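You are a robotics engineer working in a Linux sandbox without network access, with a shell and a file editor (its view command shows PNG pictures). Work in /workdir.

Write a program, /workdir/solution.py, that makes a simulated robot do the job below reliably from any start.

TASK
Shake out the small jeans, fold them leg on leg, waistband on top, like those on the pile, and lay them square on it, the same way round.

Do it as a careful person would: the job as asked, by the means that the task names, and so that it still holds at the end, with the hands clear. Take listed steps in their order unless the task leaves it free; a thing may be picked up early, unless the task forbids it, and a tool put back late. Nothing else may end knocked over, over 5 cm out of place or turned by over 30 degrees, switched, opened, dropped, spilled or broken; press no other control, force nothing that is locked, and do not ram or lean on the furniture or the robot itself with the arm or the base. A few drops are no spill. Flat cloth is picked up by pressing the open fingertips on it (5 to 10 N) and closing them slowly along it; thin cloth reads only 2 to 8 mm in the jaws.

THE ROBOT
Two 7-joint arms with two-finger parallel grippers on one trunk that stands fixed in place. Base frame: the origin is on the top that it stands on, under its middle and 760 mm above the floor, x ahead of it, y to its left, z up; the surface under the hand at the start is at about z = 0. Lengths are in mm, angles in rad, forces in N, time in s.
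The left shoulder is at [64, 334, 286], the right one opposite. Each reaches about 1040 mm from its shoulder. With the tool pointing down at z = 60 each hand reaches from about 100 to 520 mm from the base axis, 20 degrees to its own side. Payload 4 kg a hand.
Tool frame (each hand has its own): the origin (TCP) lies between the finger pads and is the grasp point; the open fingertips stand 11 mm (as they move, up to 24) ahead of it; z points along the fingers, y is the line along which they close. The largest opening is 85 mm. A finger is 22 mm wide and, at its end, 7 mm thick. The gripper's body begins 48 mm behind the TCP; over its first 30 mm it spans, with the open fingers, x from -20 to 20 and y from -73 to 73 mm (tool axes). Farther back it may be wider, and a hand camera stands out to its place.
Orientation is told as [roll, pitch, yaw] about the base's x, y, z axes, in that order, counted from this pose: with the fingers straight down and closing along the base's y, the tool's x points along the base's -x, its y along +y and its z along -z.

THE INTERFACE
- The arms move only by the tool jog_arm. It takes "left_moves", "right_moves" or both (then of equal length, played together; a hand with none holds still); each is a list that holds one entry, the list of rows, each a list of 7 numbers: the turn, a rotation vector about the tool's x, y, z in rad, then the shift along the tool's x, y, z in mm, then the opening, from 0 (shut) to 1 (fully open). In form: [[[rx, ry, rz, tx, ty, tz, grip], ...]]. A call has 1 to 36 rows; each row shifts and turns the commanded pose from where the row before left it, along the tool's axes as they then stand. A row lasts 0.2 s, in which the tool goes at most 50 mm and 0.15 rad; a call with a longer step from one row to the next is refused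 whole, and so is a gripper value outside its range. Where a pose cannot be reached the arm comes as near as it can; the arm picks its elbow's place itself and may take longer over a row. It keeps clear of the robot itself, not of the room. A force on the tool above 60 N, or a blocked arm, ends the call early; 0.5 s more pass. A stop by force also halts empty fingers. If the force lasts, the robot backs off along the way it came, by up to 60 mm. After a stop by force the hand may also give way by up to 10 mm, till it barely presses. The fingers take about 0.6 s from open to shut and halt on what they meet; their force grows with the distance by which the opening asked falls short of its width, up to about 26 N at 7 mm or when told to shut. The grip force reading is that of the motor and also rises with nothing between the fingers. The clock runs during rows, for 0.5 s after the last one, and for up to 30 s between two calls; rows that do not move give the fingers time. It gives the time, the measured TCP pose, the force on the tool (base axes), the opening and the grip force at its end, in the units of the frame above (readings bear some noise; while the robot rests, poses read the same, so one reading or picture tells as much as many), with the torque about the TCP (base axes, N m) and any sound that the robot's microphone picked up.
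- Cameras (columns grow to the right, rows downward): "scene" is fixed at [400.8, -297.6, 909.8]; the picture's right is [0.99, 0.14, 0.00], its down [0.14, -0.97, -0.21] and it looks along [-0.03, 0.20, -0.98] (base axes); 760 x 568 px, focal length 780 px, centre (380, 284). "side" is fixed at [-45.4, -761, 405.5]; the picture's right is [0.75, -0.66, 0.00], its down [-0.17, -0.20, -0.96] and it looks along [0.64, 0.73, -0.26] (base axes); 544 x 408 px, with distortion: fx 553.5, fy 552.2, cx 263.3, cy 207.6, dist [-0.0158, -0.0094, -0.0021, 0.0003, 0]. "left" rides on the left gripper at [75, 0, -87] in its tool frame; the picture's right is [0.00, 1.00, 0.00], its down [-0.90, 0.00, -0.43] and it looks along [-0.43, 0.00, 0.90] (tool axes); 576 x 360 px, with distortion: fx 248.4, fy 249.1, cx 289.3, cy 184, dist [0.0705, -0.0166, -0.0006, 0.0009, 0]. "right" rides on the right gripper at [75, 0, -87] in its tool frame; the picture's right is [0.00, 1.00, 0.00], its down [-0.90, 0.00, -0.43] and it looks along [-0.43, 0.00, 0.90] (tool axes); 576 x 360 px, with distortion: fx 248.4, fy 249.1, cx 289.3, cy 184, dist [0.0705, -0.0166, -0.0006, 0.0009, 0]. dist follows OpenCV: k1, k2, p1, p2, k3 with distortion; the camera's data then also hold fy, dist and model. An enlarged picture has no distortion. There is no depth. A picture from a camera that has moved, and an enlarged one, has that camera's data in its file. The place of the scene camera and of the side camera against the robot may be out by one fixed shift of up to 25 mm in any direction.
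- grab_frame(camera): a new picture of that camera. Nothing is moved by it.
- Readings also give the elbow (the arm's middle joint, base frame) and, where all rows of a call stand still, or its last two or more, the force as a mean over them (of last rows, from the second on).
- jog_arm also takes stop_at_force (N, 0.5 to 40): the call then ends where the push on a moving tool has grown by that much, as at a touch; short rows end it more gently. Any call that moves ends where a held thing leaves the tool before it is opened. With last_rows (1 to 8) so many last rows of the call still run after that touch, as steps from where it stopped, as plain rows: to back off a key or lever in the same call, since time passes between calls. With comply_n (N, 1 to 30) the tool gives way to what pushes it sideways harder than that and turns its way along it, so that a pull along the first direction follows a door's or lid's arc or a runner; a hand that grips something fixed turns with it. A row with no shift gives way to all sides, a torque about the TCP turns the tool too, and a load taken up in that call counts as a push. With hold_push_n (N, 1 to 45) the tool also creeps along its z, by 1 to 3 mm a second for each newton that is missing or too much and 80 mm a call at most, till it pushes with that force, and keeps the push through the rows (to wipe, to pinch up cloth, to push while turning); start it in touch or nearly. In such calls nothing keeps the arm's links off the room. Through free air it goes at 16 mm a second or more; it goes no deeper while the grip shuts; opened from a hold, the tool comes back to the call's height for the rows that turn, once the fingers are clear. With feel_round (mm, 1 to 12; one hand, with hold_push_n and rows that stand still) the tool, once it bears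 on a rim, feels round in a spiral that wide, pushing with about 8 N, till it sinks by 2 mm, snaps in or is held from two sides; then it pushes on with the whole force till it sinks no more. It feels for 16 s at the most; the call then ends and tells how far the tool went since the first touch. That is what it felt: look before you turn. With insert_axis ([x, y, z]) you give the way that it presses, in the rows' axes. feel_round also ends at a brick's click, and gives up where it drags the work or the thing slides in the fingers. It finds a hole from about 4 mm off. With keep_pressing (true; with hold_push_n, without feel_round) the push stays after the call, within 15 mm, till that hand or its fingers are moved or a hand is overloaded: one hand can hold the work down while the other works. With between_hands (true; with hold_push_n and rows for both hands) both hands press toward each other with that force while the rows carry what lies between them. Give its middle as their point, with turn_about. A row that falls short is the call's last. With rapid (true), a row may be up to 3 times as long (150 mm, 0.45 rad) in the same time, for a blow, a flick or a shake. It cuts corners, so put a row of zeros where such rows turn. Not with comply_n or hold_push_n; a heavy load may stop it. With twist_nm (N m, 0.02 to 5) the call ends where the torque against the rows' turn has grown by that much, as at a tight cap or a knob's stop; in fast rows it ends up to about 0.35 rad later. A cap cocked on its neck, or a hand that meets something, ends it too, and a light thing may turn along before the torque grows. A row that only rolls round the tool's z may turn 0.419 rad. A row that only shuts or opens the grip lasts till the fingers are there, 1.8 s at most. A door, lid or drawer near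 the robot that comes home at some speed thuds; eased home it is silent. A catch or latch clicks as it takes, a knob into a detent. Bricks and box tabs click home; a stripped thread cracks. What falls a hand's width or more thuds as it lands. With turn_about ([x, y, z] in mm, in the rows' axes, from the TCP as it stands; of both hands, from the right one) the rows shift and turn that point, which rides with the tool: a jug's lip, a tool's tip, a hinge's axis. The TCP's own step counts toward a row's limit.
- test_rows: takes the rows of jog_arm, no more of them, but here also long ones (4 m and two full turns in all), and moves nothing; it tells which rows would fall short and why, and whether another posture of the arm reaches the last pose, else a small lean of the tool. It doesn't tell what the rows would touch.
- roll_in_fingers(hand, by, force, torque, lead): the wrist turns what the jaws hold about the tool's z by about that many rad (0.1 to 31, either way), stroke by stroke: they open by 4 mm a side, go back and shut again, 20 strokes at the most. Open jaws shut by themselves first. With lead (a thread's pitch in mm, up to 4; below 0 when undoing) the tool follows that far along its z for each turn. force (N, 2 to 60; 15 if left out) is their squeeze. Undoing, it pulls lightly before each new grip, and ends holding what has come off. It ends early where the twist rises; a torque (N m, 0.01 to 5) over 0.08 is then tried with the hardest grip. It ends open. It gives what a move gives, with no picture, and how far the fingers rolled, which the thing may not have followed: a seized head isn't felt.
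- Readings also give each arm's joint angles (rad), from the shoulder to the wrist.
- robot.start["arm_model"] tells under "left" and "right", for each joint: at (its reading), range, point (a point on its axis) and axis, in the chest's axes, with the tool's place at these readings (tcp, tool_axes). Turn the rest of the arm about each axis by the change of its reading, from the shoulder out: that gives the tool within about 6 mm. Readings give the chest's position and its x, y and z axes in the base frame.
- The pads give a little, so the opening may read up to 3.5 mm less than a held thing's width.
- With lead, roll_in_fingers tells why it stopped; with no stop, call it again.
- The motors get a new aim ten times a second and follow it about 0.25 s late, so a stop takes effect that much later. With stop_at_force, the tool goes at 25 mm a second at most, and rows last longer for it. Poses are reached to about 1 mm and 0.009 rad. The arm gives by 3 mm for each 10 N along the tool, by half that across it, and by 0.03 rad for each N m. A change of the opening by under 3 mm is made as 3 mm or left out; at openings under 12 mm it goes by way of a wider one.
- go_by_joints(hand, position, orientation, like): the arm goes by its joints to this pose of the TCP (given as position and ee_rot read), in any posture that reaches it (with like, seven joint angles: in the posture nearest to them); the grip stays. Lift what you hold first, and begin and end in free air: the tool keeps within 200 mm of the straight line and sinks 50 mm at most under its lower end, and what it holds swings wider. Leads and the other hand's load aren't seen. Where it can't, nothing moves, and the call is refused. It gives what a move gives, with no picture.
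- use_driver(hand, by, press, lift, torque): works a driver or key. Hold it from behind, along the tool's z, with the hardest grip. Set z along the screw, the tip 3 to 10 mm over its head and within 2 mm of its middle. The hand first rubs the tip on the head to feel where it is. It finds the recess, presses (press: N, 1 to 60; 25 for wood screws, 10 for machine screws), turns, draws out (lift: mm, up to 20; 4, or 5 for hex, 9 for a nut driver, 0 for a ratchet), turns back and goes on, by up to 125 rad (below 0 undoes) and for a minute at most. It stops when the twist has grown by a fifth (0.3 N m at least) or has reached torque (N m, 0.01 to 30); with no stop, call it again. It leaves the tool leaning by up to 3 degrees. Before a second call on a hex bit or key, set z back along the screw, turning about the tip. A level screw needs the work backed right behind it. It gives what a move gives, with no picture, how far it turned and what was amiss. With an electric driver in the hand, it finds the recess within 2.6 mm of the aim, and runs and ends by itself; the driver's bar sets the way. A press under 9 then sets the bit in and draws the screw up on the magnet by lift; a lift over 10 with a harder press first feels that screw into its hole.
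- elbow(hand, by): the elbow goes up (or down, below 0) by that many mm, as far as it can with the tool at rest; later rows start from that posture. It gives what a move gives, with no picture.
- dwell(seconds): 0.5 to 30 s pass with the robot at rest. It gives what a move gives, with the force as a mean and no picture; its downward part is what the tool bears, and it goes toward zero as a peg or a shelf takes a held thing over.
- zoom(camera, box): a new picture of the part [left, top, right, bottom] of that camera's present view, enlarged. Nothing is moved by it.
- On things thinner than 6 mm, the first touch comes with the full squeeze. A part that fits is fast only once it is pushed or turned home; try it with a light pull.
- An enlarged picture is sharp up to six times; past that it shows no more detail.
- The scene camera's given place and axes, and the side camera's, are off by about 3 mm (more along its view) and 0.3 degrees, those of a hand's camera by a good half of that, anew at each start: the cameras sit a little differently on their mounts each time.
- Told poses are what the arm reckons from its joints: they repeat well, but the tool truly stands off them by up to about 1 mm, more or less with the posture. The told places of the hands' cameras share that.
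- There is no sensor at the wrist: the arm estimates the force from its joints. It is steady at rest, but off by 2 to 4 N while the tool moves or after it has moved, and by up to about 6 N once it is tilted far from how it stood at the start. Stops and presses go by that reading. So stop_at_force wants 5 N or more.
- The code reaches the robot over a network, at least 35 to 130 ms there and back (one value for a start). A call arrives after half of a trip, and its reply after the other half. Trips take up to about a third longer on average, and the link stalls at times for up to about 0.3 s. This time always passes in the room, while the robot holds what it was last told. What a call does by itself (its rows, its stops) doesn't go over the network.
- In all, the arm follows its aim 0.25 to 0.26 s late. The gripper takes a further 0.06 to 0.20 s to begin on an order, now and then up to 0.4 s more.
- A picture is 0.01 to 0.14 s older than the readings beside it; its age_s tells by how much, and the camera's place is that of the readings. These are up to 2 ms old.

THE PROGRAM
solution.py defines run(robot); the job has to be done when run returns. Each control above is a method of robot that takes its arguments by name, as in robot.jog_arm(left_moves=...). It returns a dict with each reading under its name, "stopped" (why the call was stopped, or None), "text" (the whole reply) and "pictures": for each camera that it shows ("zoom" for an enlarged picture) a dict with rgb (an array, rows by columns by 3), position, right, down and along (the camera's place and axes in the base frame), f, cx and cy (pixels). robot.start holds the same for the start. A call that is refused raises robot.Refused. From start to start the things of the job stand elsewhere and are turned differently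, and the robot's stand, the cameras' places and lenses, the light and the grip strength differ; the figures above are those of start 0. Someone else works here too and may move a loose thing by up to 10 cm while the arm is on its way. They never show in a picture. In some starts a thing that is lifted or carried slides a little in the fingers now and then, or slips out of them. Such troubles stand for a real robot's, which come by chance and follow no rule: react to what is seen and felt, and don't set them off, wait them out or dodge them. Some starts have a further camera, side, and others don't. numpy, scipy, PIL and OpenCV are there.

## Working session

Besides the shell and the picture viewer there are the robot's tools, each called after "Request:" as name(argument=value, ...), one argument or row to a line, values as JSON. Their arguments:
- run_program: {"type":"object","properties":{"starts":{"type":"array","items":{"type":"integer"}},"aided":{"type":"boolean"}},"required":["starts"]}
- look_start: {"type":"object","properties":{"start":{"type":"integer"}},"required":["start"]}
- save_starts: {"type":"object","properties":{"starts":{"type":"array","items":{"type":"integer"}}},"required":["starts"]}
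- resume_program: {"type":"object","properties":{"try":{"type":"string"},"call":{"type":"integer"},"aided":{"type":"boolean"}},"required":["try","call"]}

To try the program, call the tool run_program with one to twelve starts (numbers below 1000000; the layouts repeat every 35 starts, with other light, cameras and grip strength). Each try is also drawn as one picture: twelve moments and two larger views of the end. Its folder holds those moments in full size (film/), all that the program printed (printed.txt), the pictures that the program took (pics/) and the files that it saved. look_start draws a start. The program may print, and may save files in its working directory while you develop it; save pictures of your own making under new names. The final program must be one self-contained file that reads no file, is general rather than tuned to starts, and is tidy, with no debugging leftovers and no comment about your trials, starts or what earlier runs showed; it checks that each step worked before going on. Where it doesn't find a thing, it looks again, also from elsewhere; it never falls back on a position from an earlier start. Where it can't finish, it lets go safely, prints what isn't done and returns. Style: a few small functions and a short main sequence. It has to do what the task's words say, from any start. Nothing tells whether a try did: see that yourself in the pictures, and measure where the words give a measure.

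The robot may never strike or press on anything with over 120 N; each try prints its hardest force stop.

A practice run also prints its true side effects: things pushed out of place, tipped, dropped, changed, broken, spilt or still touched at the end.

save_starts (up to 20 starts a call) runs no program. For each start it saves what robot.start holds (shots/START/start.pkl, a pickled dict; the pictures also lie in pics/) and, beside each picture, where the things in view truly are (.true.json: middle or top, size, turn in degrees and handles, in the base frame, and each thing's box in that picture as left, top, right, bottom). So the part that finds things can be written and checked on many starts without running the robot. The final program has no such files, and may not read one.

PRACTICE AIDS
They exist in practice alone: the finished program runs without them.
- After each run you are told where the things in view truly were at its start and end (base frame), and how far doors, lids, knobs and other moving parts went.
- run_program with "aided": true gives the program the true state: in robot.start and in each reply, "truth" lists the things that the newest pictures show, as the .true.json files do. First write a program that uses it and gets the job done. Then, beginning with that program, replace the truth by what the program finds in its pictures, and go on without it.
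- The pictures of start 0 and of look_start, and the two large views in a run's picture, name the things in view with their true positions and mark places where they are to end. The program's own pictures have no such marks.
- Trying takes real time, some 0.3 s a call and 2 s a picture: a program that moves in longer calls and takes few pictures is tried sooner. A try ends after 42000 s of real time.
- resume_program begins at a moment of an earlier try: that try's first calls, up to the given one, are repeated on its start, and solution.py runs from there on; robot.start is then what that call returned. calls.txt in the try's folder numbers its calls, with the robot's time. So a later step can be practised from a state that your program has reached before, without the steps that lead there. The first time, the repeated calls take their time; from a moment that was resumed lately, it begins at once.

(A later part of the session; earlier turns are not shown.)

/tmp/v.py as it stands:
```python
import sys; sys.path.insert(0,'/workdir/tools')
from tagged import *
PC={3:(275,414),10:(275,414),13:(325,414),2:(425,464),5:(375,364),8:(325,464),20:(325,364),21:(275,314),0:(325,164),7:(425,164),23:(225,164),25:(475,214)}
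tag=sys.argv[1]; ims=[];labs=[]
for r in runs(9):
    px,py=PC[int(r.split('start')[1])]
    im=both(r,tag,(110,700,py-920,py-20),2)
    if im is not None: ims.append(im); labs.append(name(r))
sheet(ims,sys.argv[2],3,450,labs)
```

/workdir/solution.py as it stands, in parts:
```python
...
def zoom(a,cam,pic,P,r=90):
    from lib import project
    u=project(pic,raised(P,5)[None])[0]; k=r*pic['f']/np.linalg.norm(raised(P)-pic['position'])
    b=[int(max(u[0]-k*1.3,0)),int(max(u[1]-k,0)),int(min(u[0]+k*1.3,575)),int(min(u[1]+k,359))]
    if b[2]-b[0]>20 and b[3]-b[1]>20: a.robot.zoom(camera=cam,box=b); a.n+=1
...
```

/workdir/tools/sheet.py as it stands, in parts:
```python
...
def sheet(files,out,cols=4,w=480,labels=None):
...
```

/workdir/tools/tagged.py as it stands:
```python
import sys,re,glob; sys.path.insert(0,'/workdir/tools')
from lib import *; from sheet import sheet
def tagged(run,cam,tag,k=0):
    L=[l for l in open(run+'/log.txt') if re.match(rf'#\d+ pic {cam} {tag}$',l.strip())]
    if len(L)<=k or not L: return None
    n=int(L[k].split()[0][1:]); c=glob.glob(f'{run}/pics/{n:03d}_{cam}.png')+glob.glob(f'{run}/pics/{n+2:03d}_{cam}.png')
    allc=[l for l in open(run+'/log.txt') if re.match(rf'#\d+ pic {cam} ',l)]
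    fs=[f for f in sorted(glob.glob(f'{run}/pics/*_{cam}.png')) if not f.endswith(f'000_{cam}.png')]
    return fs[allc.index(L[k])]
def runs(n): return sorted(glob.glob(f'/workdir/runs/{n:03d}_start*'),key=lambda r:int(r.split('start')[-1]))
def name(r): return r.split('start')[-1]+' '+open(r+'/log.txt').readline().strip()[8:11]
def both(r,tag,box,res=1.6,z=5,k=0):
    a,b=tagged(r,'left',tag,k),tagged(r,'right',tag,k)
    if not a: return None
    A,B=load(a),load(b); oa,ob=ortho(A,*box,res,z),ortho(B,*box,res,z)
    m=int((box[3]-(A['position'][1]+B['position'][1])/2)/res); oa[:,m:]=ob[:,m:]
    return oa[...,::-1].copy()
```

View /workdir/viz/a.png

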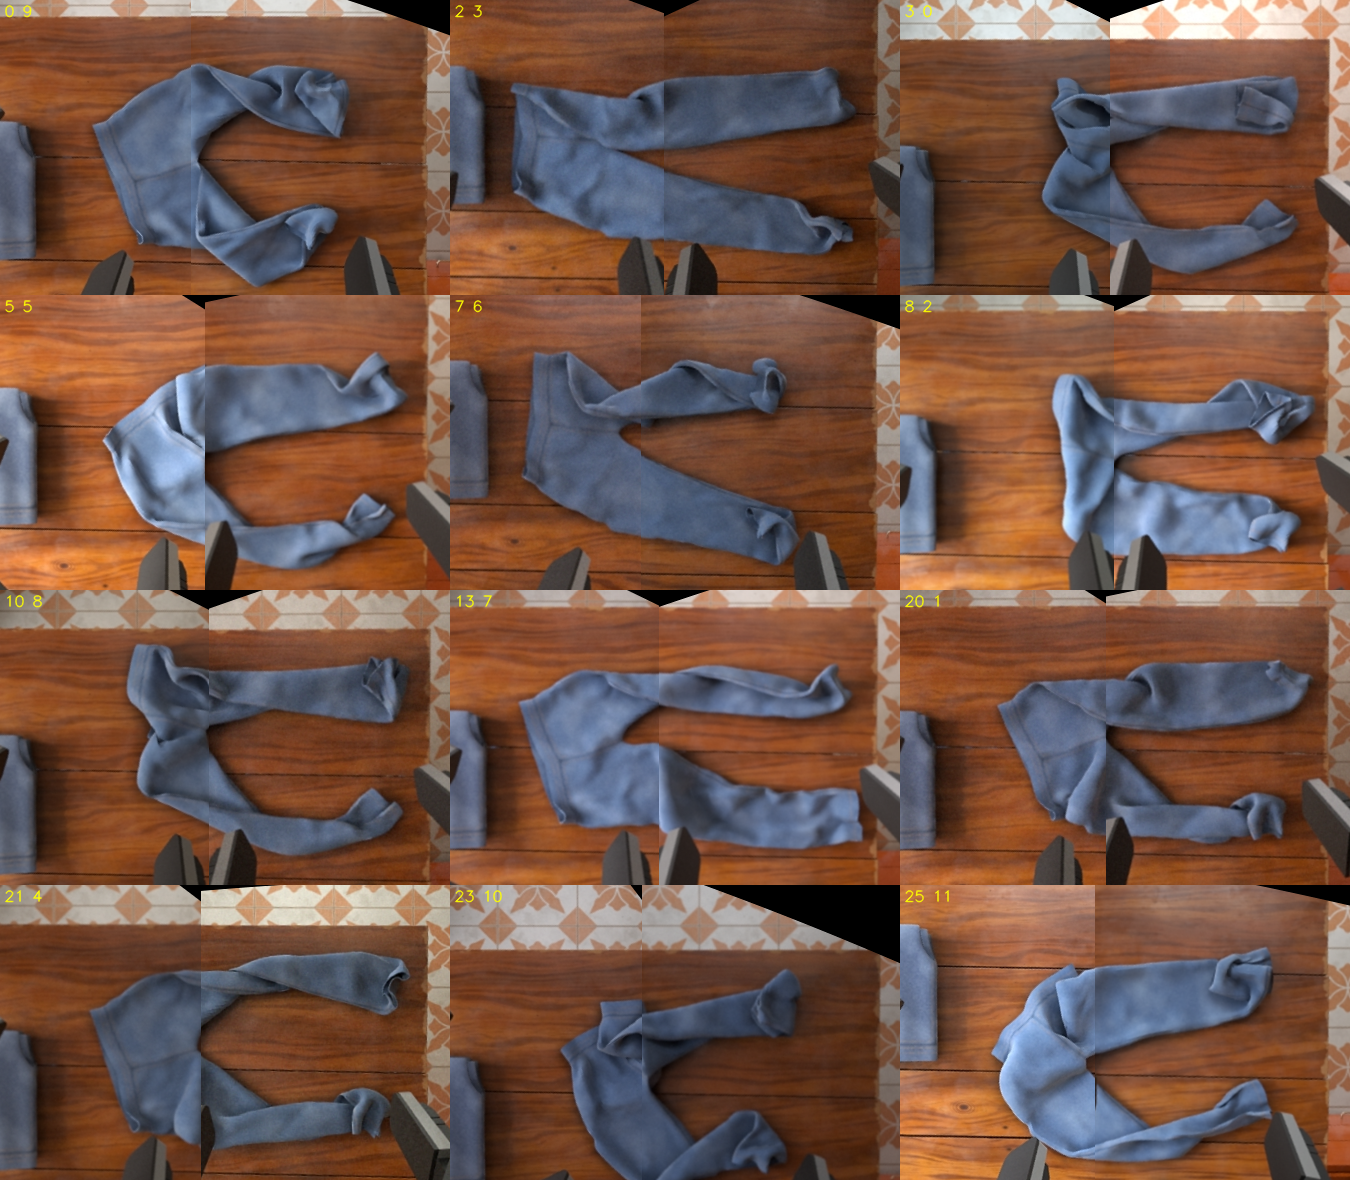

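View /workdir/viz/b.png

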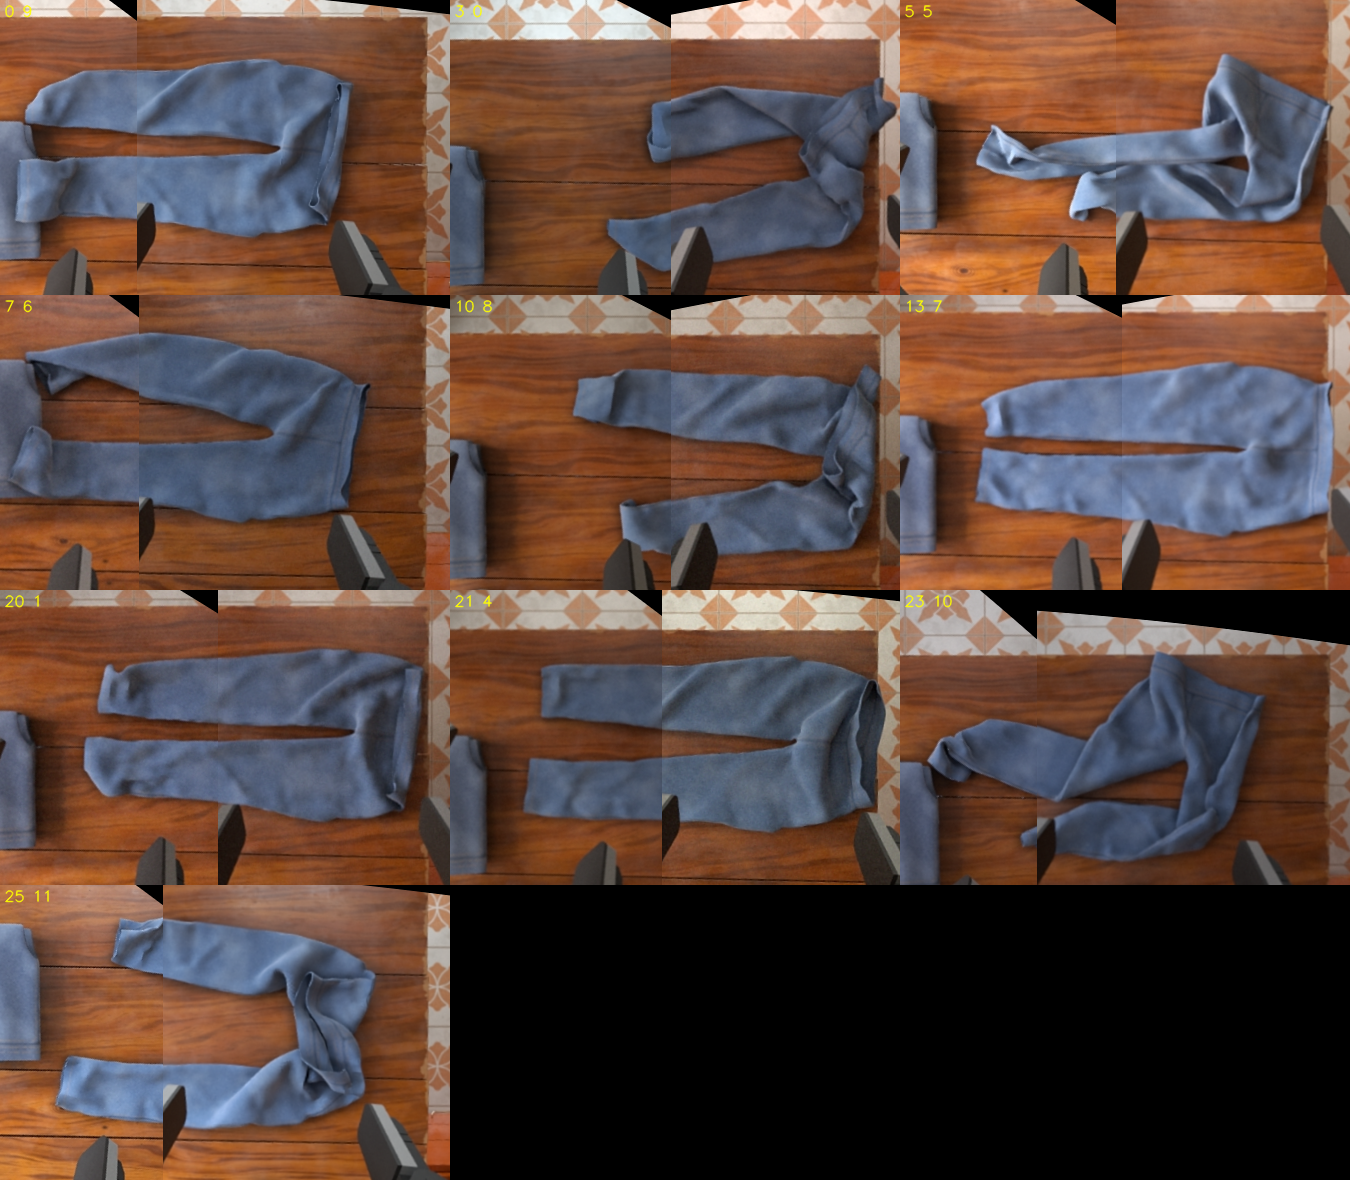

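```bash
cd /workdir; cp /tmp/v.py tools/ov.py; cat > /tmp/v2.py <<'E'
import sys; sys.path.insert(0,'/workdir/tools')
from tagged import *
PC={13:(325,414),20:(325,364),21:(275,314),0:(325,164),7:(425,164)}
ims=[];labs=[]
for s,(px,py) in PC.items():
    r=f'/workdir/runs/009_start{s}'
    for tag in ('slid' if py<200 else 'flat','strip'):
        ims.append(both(r,tag,(170,620,py-920,py-70),1.25)); labs.append(name(r)+tag)
sheet(ims,'viz/a.png',2,680,labs)
E
python3 /tmp/v2.py; for s in 0 7; do grep -A40 "^flat" runs/009_start$s/log.txt | cut -c1-225 | grep -v " pic " | head -42; done
```

```text
flat [0.0,-1.0] [274.0,-660.0] [524.0,-668.0] [250.1] far [-0.0,1.0] [494.0,36.0] [426.0,38.0] near [0.1,1.0] [386.0,34.0] [288.0,38.0]
Grip(width=44,inset=5,push=7,onesided=1,anchor=3)
#62 [152.3/4837] over s0 l:[294,13,129] w44.1 F[0,0,0] L[0,0] q[0.7,0.5,-0.4,1.9,0.3,0.8,0.4] r:[279,-635,128] w44.3 F[2,0,0] L[0,0] q[-0.9,0.4,0.0,2.0,-0.0,0.7,-0.6] 
#63 [153.8/4849] down s0 l:[292,13,28] w44.1 F[0,0,0] L[0,0] q[0.7,0.7,-0.3,2.0,0.4,0.5,0.3] r:[279,-635,28] w44.3 F[2,0,0] L[0,0] q[-1.0,0.6,-0.0,2.1,0.0,0.4,-0.7] 
#64 [155.2/4887] press s0 l:[293,13,24] w44.3 F[0,-1,7] L[0,0] q[0.7,0.7,-0.3,2.0,0.4,0.5,0.3] r:[281,-635,24] w45.6 F[2,0,7] L[1,0] q[-1.0,0.6,-0.0,2.1,-0.0,0.4,-0.6] 
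#65 [162.4/5089] close s0 l:[311,12,27] w6.7 F[-2,-1,8] L[0,0] q[0.7,0.7,-0.3,2.0,0.4,0.5,0.3] r:[298,-636,28] w8.8 F[-2,-1,6] L[0,0] q[-0.9,0.6,0.0,2.1,-0.0,0.4,-0.7] 
#66 [165.6/5156] fold s0 l:[491,11,41] w5.2 F[0,-1,2] L[-24,1] q[0.3,1.1,-0.4,1.0,0.2,1.4,0.9] r:[519,-642,42] w8.4 F[1,1,-2] L[-24,1] q[-0.4,1.1,0.2,0.9,0.0,1.5,-1.1] 
    T {'centre': [466,-320,11],'top_z': 43,'own_corners': [[487,36,28],[487,15,5],[532,-664,16],[513,-664,39]],'lies_open': 0.5,'neck': [419,-673,5]}
#70 [167.2/5187] open s0 l:[491,11,41] w45.1 F[0,-1,2] L[-24,1] q[0.3,1.1,-0.4,1.0,0.2,1.4,0.9] r:[520,-642,41] w45.6 F[0,0,-2] L[-24,1] q[-0.4,1.1,0.2,0.9,0.0,1.5,-1.1] 
#71 [169.3/5206] off s0 l:[553,11,140] w45.1 F[-1,-1,1] L[-22,-1] q[0.4,1.1,-0.4,0.6,0.2,1.7,1.0] r:[583,-643,140] w45.6 F[0,1,-2] L[-17,-2] q[-0.4,1.1,0.2,0.6,0.0,1.7,-1.1] 
#72 [172.4/5212] look s0 l:[423,-29,399] w85.3 F[1,0,0] L[18,-18] q[0.7,0.2,-0.1,1.5,0.0,1.1,-0.0] r:[400,-472,400] w85.3 F[1,0,-2] L[23,-10] q[-0.4,-0.2,-0.0,1.8,-0.0,1.1,-0.0] 
    T {'centre': [466,-321,10],'top_z': 41,'own_corners': [[494,34,24],[497,11,5],[535,-667,12],[515,-664,32]],'lies_open': 0.52,'neck': [420,-674,5]}
strip [462.8,-677.4] 141.1 [459.3,38.6] 134.2 716.1
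#77 [175.3/5221] over s0 l:[458,-3,130] w64.0 F[0,0,-1] L[0,0] q[0.7,0.7,0.0,1.5,-0.0,1.0,-0.7] r:[462,-636,129] w64.5 F[0,0,-1] L[0,0] q[-0.6,0.6,0.1,1.6,-0.1,0.9,0.7] 
#78 [176.5/5230] down s0 l:[460,-3,28] w64.0 F[0,-1,1] L[0,0] q[0.7,0.8,0.0,1.6,-0.0,0.7,-0.7] r:[463,-635,28] w64.5 F[2,-1,1] L[0,0] q[-0.6,0.8,0.1,1.6,-0.1,0.7,0.7] 
#79 [177.9/5257] press s0 l:[461,-4,22] w64.9 F[-2,0,6] L[0,0] q[0.7,0.8,0.0,1.6,-0.0,0.7,-0.7] r:[463,-636,23] w65.1 F[2,0,7] L[0,0] q[-0.6,0.8,0.1,1.6,-0.1,0.7,0.7] 
#80 [182.5/5391] close s0 l:[461,-13,30] w12.8 F[-1,-10,9] L[0,-1] q[0.7,0.8,0.0,1.6,-0.0,0.7,-0.7] r:[464,-630,30] w12.4 F[0,6,7] L[0,0] q[-0.6,0.8,0.1,1.6,-0.1,0.7,0.7] 
#81 [185.2/5506] raise s0 l:[461,-186,335] w10.7 F[0,0,-1] L[6,-7] q[0.9,0.8,0.1,0.6,-0.0,1.6,-0.9] r:[462,-467,424] w11.1 F[2,0,-5] L[0,0] q[-0.3,0.3,0.1,1.2,-0.0,1.7,0.4] 
#82 [189.5/5658] carry s0 l:[195,183,322] w10.5 F[0,-2,0] L[1,-2] q[1.0,-0.3,0.1,2.1,0.0,1.3,-2.4] r:[474,161,407] w10.7 F[-1,-2,-3] L[9,11] q[0.8,0.7,-0.4,0.6,0.3,1.6,0.6] 
#83 [191.9/5730] wait s0 l:[195,183,322] w10.5 F[0,-2,0] L[1,-2] q[1.0,-0.3,0.1,2.1,0.0,1.3,-2.4] r:[472,162,406] w10.7 F[0,-2,-2] L[9,11] q[0.8,0.7,-0.4,0.6,0.3,1.6,0.6] 
    T {'centre': [348,182,226],'top_z': 414,'own_corners': [[170,201,310],[181,205,295],[503,231,383],[497,212,405]],'lies_open': 0.24,'neck': [501,140,360]}
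#88 [194.2/5784] lower s0 l:[200,184,199] w10.5 F[-2,0,0] L[1,-2] q[0.9,-0.1,0.1,2.4,0.0,0.9,-2.4] r:[501,163,277] w10.7 F[1,0,0] L[9,11] q[0.7,0.7,-0.4,1.0,0.3,1.2,0.6] 
    T {'centre': [360,185,122],'top_z': 284,'own_corners': [[175,201,187],[186,205,173],[532,232,254],[526,213,275]],'lies_open': 0.27,'neck': [529,140,230]}
#90 [196.1/5831] hem in s0 l:[314,197,105] w10.5 F[-2,-1,1] L[1,-2] q[0.7,0.3,0.3,2.3,-0.2,0.5,-1.8] r:[501,163,277] w10.7 F[1,0,0] L[9,11] q[0.7,0.7,-0.4,1.0,0.3,1.2,0.6] 
    T {'centre': [382,187,108],'top_z': 284,'own_corners': [[288,213,94],[299,218,79],[532,232,254],[526,213,276]],'lies_open': 0.25,'neck': [529,140,230]}
#93 [197.6/5884] open s0 l:[314,198,105] w45.1 F[-2,-1,0] L[1,-2] q[0.7,0.3,0.3,2.3,-0.2,0.5,-1.8] r:[501,163,277] w10.7 F[1,0,0] L[9,11] q[0.7,0.7,-0.4,1.0,0.3,1.2,0.6] 
#94 [199.0/5923] off s0 l:[324,197,205] w45.1 F[0,0,-2] L[2,-2] q[0.8,0.1,0.4,2.2,-0.1,0.9,-1.9] r:[501,163,276] w10.7 F[1,0,0] L[9,11] q[0.7,0.7,-0.4,1.0,0.3,1.2,0.6] 
#95 [201.2/5979] away s0 l:[347,377,480] w85.3 F[0,0,0] L[10,0] q[1.4,-0.5,0.9,1.5,0.5,1.8,-0.6] r:[501,163,277] w10.7 F[1,0,0] L[9,11] q[0.7,0.7,-0.4,1.0,0.3,1.2,0.6] 
flat [-0.1,-1.0] [280.0,-672.0] [524.0,-710.0] [246.9] far [-0.7,0.7] [542.0,10.0] [494.0,-38.0] near [0.1,1.0] [494.0,-34.0] [328.0,32.0]
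Grip(width=44,inset=5,push=7,onesided=1,anchor=3)
#56 [127.6/4273] over s0 l:[330,6,127] w44.5 F[2,0,0] L[0,0] q[0.6,0.5,-0.4,1.8,0.3,0.8,0.6] r:[287,-649,128] w44.5 F[1,3,-2] L[0,0] q[-0.8,0.4,0.2,2.0,-0.1,0.8,-0.6] 
#57 [128.8/4285] down s0 l:[330,6,28] w44.5 F[-1,-1,1] L[0,0] q[0.7,0.7,-0.3,1.9,0.4,0.5,0.5] r:[289,-648,29] w44.8 F[1,0,1] L[0,0] q[-0.8,0.6,0.2,2.0,-0.2,0.5,-0.6] 
#58 [130.2/4320] press s0 l:[330,6,24] w44.5 F[-2,0,5] L[0,0] q[0.7,0.7,-0.3,1.9,0.4,0.5,0.5] r:[290,-648,26] w44.8 F[0,1,6] L[1,0] q[-0.8,0.7,0.2,2.1,-0.2,0.4,-0.5] 
#59 [137.3/4543] close s0 l:[348,3,27] w7.2 F[-2,0,7] L[0,0] q[0.6,0.7,-0.3,1.9,0.4,0.6,0.5] r:[307,-651,29] w6.0 F[-1,2,8] L[0,0] q[-0.8,0.7,0.2,2.0,-0.2,0.5,-0.6] 
#60 [139.8/4617] fold s0 l:[535,-14,42] w4.0 F[0,-6,1] L[-24,2] q[0.5,1.3,-0.3,0.6,0.1,1.6,1.0] r:[525,-682,41] w6.0 F[2,4,0] L[-23,4] q[-0.5,1.2,0.3,0.7,-0.1,1.6,-1.1] 
    T {'centre': [510,-358,12],'top_z': 41,'own_corners': [[528,6,25],[483,-57,2],[544,-705,19],[515,-703,36]],'lies_open': 0.48,'neck': [433,-707,15]}
#64 [141.9/4701] open s0 l:[536,-14,42] w45.5 F[1,-4,2] L[-24,2] q[0.5,1.3,-0.3,0.6,0.1,1.6,1.0] r:[524,-684,40] w44.8 F[1,0,0] L[-23,4] q[-0.5,1.2,0.3,0.7,-0.1,1.6,-1.1] 
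#65 [144.0/4736] off s1 l:[597,-21,142] w45.5 F[2,-2,-1] L[-12,-5] q[0.4,1.1,-0.3,0.6,0.1,1.6,1.1] r:[586,-694,139] w44.8 F[1,1,0] L[-12,-4] q[-0.4,1.1,0.3,0.6,-0.1,1.6,-1.1] 
#66 [146.9/4744] look s0 l:[422,-28,398] w85.2 F[0,-2,1] L[18,-18] q[0.7,0.2,-0.0,1.5,0.0,1.1,0.0] r:[398,-474,402] w85.2 F[2,0,-1] L[23,-10] q[-0.3,-0.2,0.1,1.8,0.0,1.1,-0.0] 
    T {'centre': [514,-358,10],'top_z': 42,'own_corners': [[541,5,22],[483,-56,2],[552,-709,14],[533,-694,33]],'lies_open': 0.5,'neck': [438,-713,16]}
strip [487.8,-713.8] 131.9 [507.6,11.3] 120.4 720.8
#71 [149.7/4756] over s0 l:[502,-23,133] w50.0 F[0,-1,1] L[0,0] q[0.7,0.8,0.1,1.3,-0.1,1.1,-0.5] r:[494,-679,132] w50.8 F[1,2,-2] L[0,0] q[-0.6,0.7,0.2,1.4,-0.1,1.1,0.6] 
#72 [151.0/4774] down s0 l:[503,-24,31] w50.0 F[1,-1,1] L[0,0] q[0.7,0.9,0.1,1.4,-0.1,0.9,-0.5] r:[492,-678,30] w50.8 F[1,0,-2] L[0,0] q[-0.6,0.9,0.1,1.4,-0.2,0.8,0.7] 
#73 [152.3/4819] press s0 l:[503,-24,26] w50.0 F[-1,0,5] L[0,0] q[0.7,0.9,0.1,1.4,-0.1,0.8,-0.4] r:[492,-679,26] w50.8 F[0,3,7] L[0,0] q[-0.6,0.9,0.1,1.4,-0.2,0.8,0.7] 
#74 [159.9/5114] close s0 l:[503,-30,28] w8.5 F[-1,-6,8] L[1,-1] q[0.7,0.9,0.1,1.4,-0.1,0.8,-0.5] r:[495,-674,30] w8.8 F[1,8,8] L[0,1] q[-0.6,0.9,0.1,1.4,-0.2,0.8,0.7] 
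#75 [163.4/5183] raise s0 l:[519,-217,354] w7.5 F[1,-2,0] L[13,-16] q[0.9,0.8,0.1,0.6,-0.1,1.4,-0.7] r:[478,-501,433] w8.0 F[2,1,-2] L[0,0] q[-0.3,0.3,0.2,1.0,-0.1,1.8,0.3] 
#76 [167.6/5261] carry s1 l:[292,184,337] w2.8 F[0,0,-1] L[2,-2] q[1.0,-0.2,0.4,1.9,0.0,1.3,-2.2] r:[572,163,416] w7.5 F[1,2,-4] L[19,19] q[0.7,0.7,-0.3,0.6,0.2,1.4,0.7] 
#77 [169.2/5298] wait s1 l:[292,184,337] w2.8 F[0,0,-1] L[2,-2] q[1.0,-0.2,0.4,1.9,0.0,1.3,-2.2] r:[572,163,416] w7.5 F[1,2,-4] L[19,19] q[0.7,0.7,-0.3,0.6,0.2,1.4,0.7] 
    T {'centre': [514,131,182],'top_z': 433,'own_corners': [[251,198,313],[563,-166,2],[603,227,407],[561,205,432]],'lies_open': 0.37,'neck': [615,138,387]}
#82 [171.9/5372] lower s0 l:[300,184,214] w2.8 F[0,-2,2] L[2,-2] q[0.9,0.0,0.4,2.2,-0.0,0.9,-2.1] r:[600,165,287] w7.5 F[0,0,-3] L[19,19] q[0.6,0.7,-0.3,0.9,0.2,1.0,0.7] 
    T {'centre': [526,138,98],'top_z': 304,'own_corners': [[262,191,203],[563,-166,2],[630,231,278],[588,206,303]],'lies_open': 0.4,'neck': [643,139,258]}
#84 [174.1/5467] hem in s0 l:[429,198,104] w2.8 F[1,0,1] L[2,-2] q[0.6,0.5,0.4,2.0,-0.4,0.6,-1.5] r:[600,165,287] w7.5 F[0,0,-3] L[19,19] q[0.6,0.7,-0.3,0.9,0.2,1.0,0.7] 
    T {'centre': [538,139,91],'top_z': 304,'own_corners': [[408,205,103],[563,-166,2],[630,231,278],[588,206,303]],'lies_open': 0.37,'neck': [644,139,258]}
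#87 [175.4/5507] open s0 l:[429,198,104] w45.5 F[2,0,1] L[3,-3] q[0.6,0.5,0.4,2.0,-0.4,0.6,-1.5] r:[600,165,286] w7.5 F[0,0,-3] L[19,19] q[0.6,0.7,-0.3,0.9,0.2,1.0,0.7] 
#88 [176.6/5542] off s0 l:[438,198,205] w45.5 F[3,-2,0] L[3,-3] q[0.7,0.3,0.5,1.9,-0.2,0.9,-1.7] r:[600,165,286] w7.5 F[0,0,-3] L[19,19] q[0.6,0.7,-0.3,0.9,0.2,1.0,0.7] 
#89 [179.0/5606] away s0 l:[448,380,480] w85.2 F[-1,0,1] L[12,0] q[0.0,0.1,0.2,1.3,-0.1,1.6,0.0] r:[600,165,286] w7.5 F[0,0,-3] L[19,19] q[0.6,0.7,-0.3,0.9,0.2,1.0,0.7] 
```

View /workdir/viz/a.png

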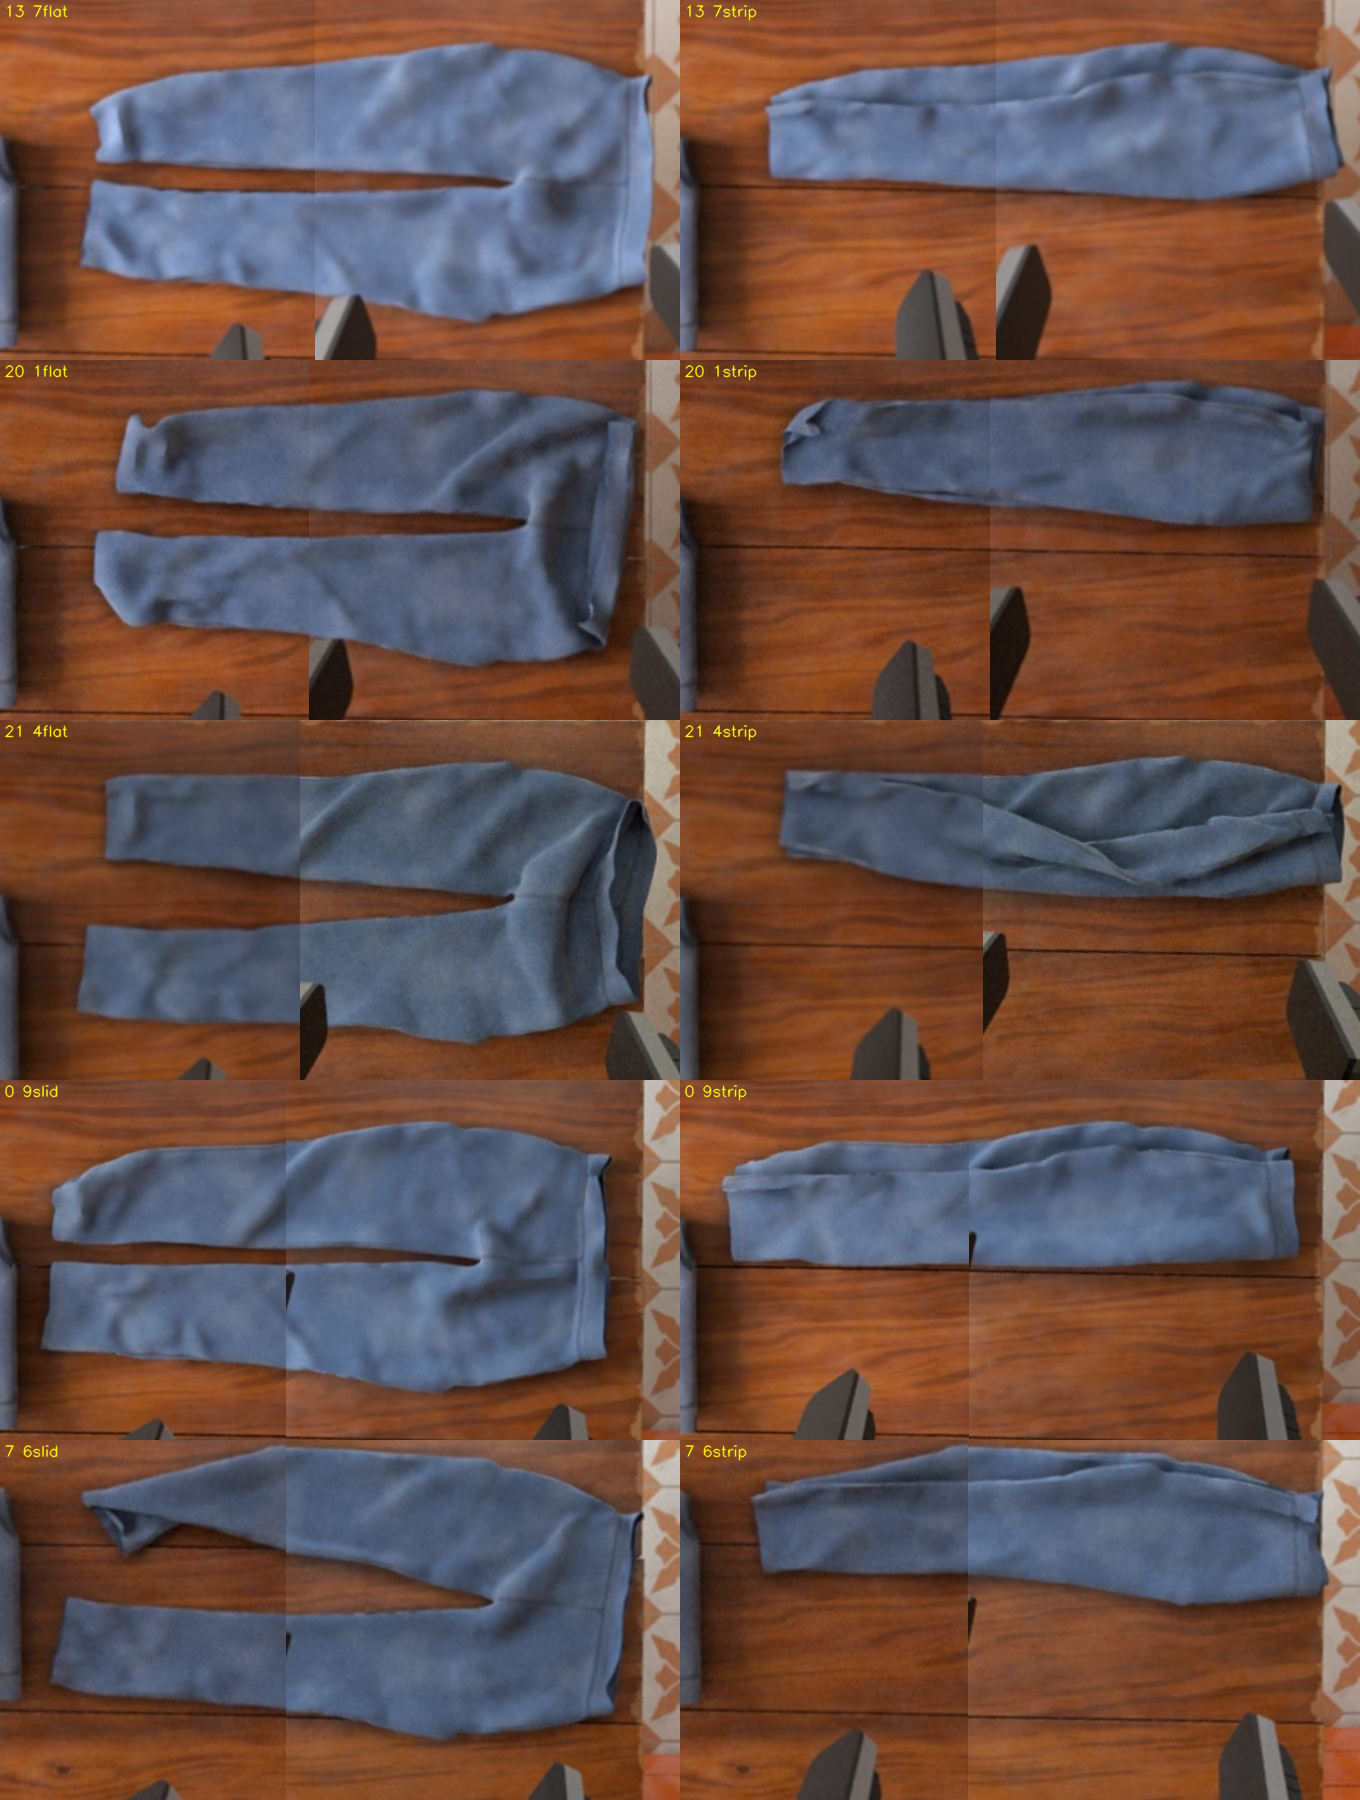

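```bash
cd /workdir; cat > /tmp/v2.py <<'E'
import sys; sys.path.insert(0,'/workdir/tools')
from tagged import *
r='/workdir/runs/009_start0'
L=[('side','hems hang'),('side','waist hang'),('side','over pile'),('side','lowered'),('side','hem in'),('side','hem released'),('left','hem released'),('side','waist held'),('left','waist held'),('side','end'),('left','end')]
fs=[tagged(r,c,t) for c,t in L]+[sorted(glob.glob(r+'/pics/*zoom.png'))[-1]]
sheet(fs,'viz/a.png',3,520,[t for c,t in L]+['zoom'])
E
python3 /tmp/v2.py; tail -22 runs/009_start0/log.txt | cut -c1-225
```

```text
#93 [197.6/5884] open s0 l:[314,198,105] w45.1 F[-2,-1,0] L[1,-2] q[0.7,0.3,0.3,2.3,-0.2,0.5,-1.8] r:[501,163,277] w10.7 F[1,0,0] L[9,11] q[0.7,0.7,-0.4,1.0,0.3,1.2,0.6] 
#94 [199.0/5923] off s0 l:[324,197,205] w45.1 F[0,0,-2] L[2,-2] q[0.8,0.1,0.4,2.2,-0.1,0.9,-1.9] r:[501,163,276] w10.7 F[1,0,0] L[9,11] q[0.7,0.7,-0.4,1.0,0.3,1.2,0.6] 
#95 [201.2/5979] away s0 l:[347,377,480] w85.3 F[0,0,0] L[10,0] q[1.4,-0.5,0.9,1.5,0.5,1.8,-0.6] r:[501,163,277] w10.7 F[1,0,0] L[9,11] q[0.7,0.7,-0.4,1.0,0.3,1.2,0.6] 
#96 pic left hem released
#97 pic side hem released
    T {'centre': [384,187,106],'top_z': 284,'own_corners': [[387,232,86],[318,221,95],[532,232,254],[526,213,275]],'lies_open': 0.25,'neck': [529,140,230]}
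#98 [204.5/6073] waist over s0 l:[347,377,480] w85.3 F[0,-1,1] L[10,0] q[1.4,-0.5,0.9,1.5,0.5,1.8,-0.6] r:[249,138,117] w10.7 F[2,0,-1] L[10,12] q[1.1,0.6,-0.2,1.9,0.4,0.5,-0.1] 
#99 pic left waist held
#100 pic scene waist held
#101 pic side waist held
    T {'centre': [317,180,73],'top_z': 125,'own_corners': [[338,229,90],[308,221,86],[280,208,103],[274,186,118]],'lies_open': 0.22,'neck': [283,117,81]}
#102 [206.1/6123] open s0 l:[347,377,480] w85.3 F[0,-1,1] L[10,0] q[1.4,-0.5,0.9,1.5,0.5,1.8,-0.6] r:[248,138,117] w44.7 F[3,0,-1] L[10,12] q[1.1,0.6,-0.2,1.9,0.4,0.5,-0.1] 
#103 [207.4/6155] off s0 l:[347,377,480] w85.3 F[0,-1,1] L[10,0] q[1.4,-0.5,0.9,1.5,0.5,1.8,-0.6] r:[238,138,217] w44.7 F[0,-1,-2] L[10,12] q[1.0,0.4,-0.3,1.7,0.3,0.8,0.1] 
#104 [209.2/6178] look s0 l:[347,376,480] w85.3 F[0,-1,1] L[10,0] q[1.4,-0.5,0.9,1.5,0.5,1.8,-0.6] r:[288,-228,401] w85.3 F[2,1,-2] L[18,8] q[0.6,-0.4,0.1,1.9,0.1,1.3,-0.1] 
#105 [211.5/6185] elbow left 40 s0 l:[348,376,479] w85.3 F[1,-2,0] L[10,0] q[0.7,-0.2,0.6,1.5,0.1,1.7,-0.2] r:[288,-228,401] w85.3 F[2,1,-3] L[18,8] q[0.6,-0.4,0.1,1.9,0.1,1.3,-0.1] 
#106 [213.2/6190] look s0 l:[288,206,330] w85.3 F[-1,0,1] L[20,-11] q[0.8,-0.4,0.2,2.2,0.1,1.0,-0.2] r:[288,-228,401] w85.3 F[2,1,-3] L[18,8] q[0.6,-0.4,0.1,1.9,0.1,1.3,-0.1] 
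#107 pic left end
    T {'centre': [317,180,73],'top_z': 133,'own_corners': [[339,229,90],[309,221,86],[269,204,113],[249,183,131]],'lies_open': 0.22,'neck': [288,111,90]}
#108 pic right end
#109 pic scene end
#110 pic side end
    T {'centre': [317,180,73],'top_z': 133,'own_corners': [[339,229,90],[309,221,86],[269,204,113],[249,183,131]],'lies_open': 0.22,'neck': [288,111,90]}
```

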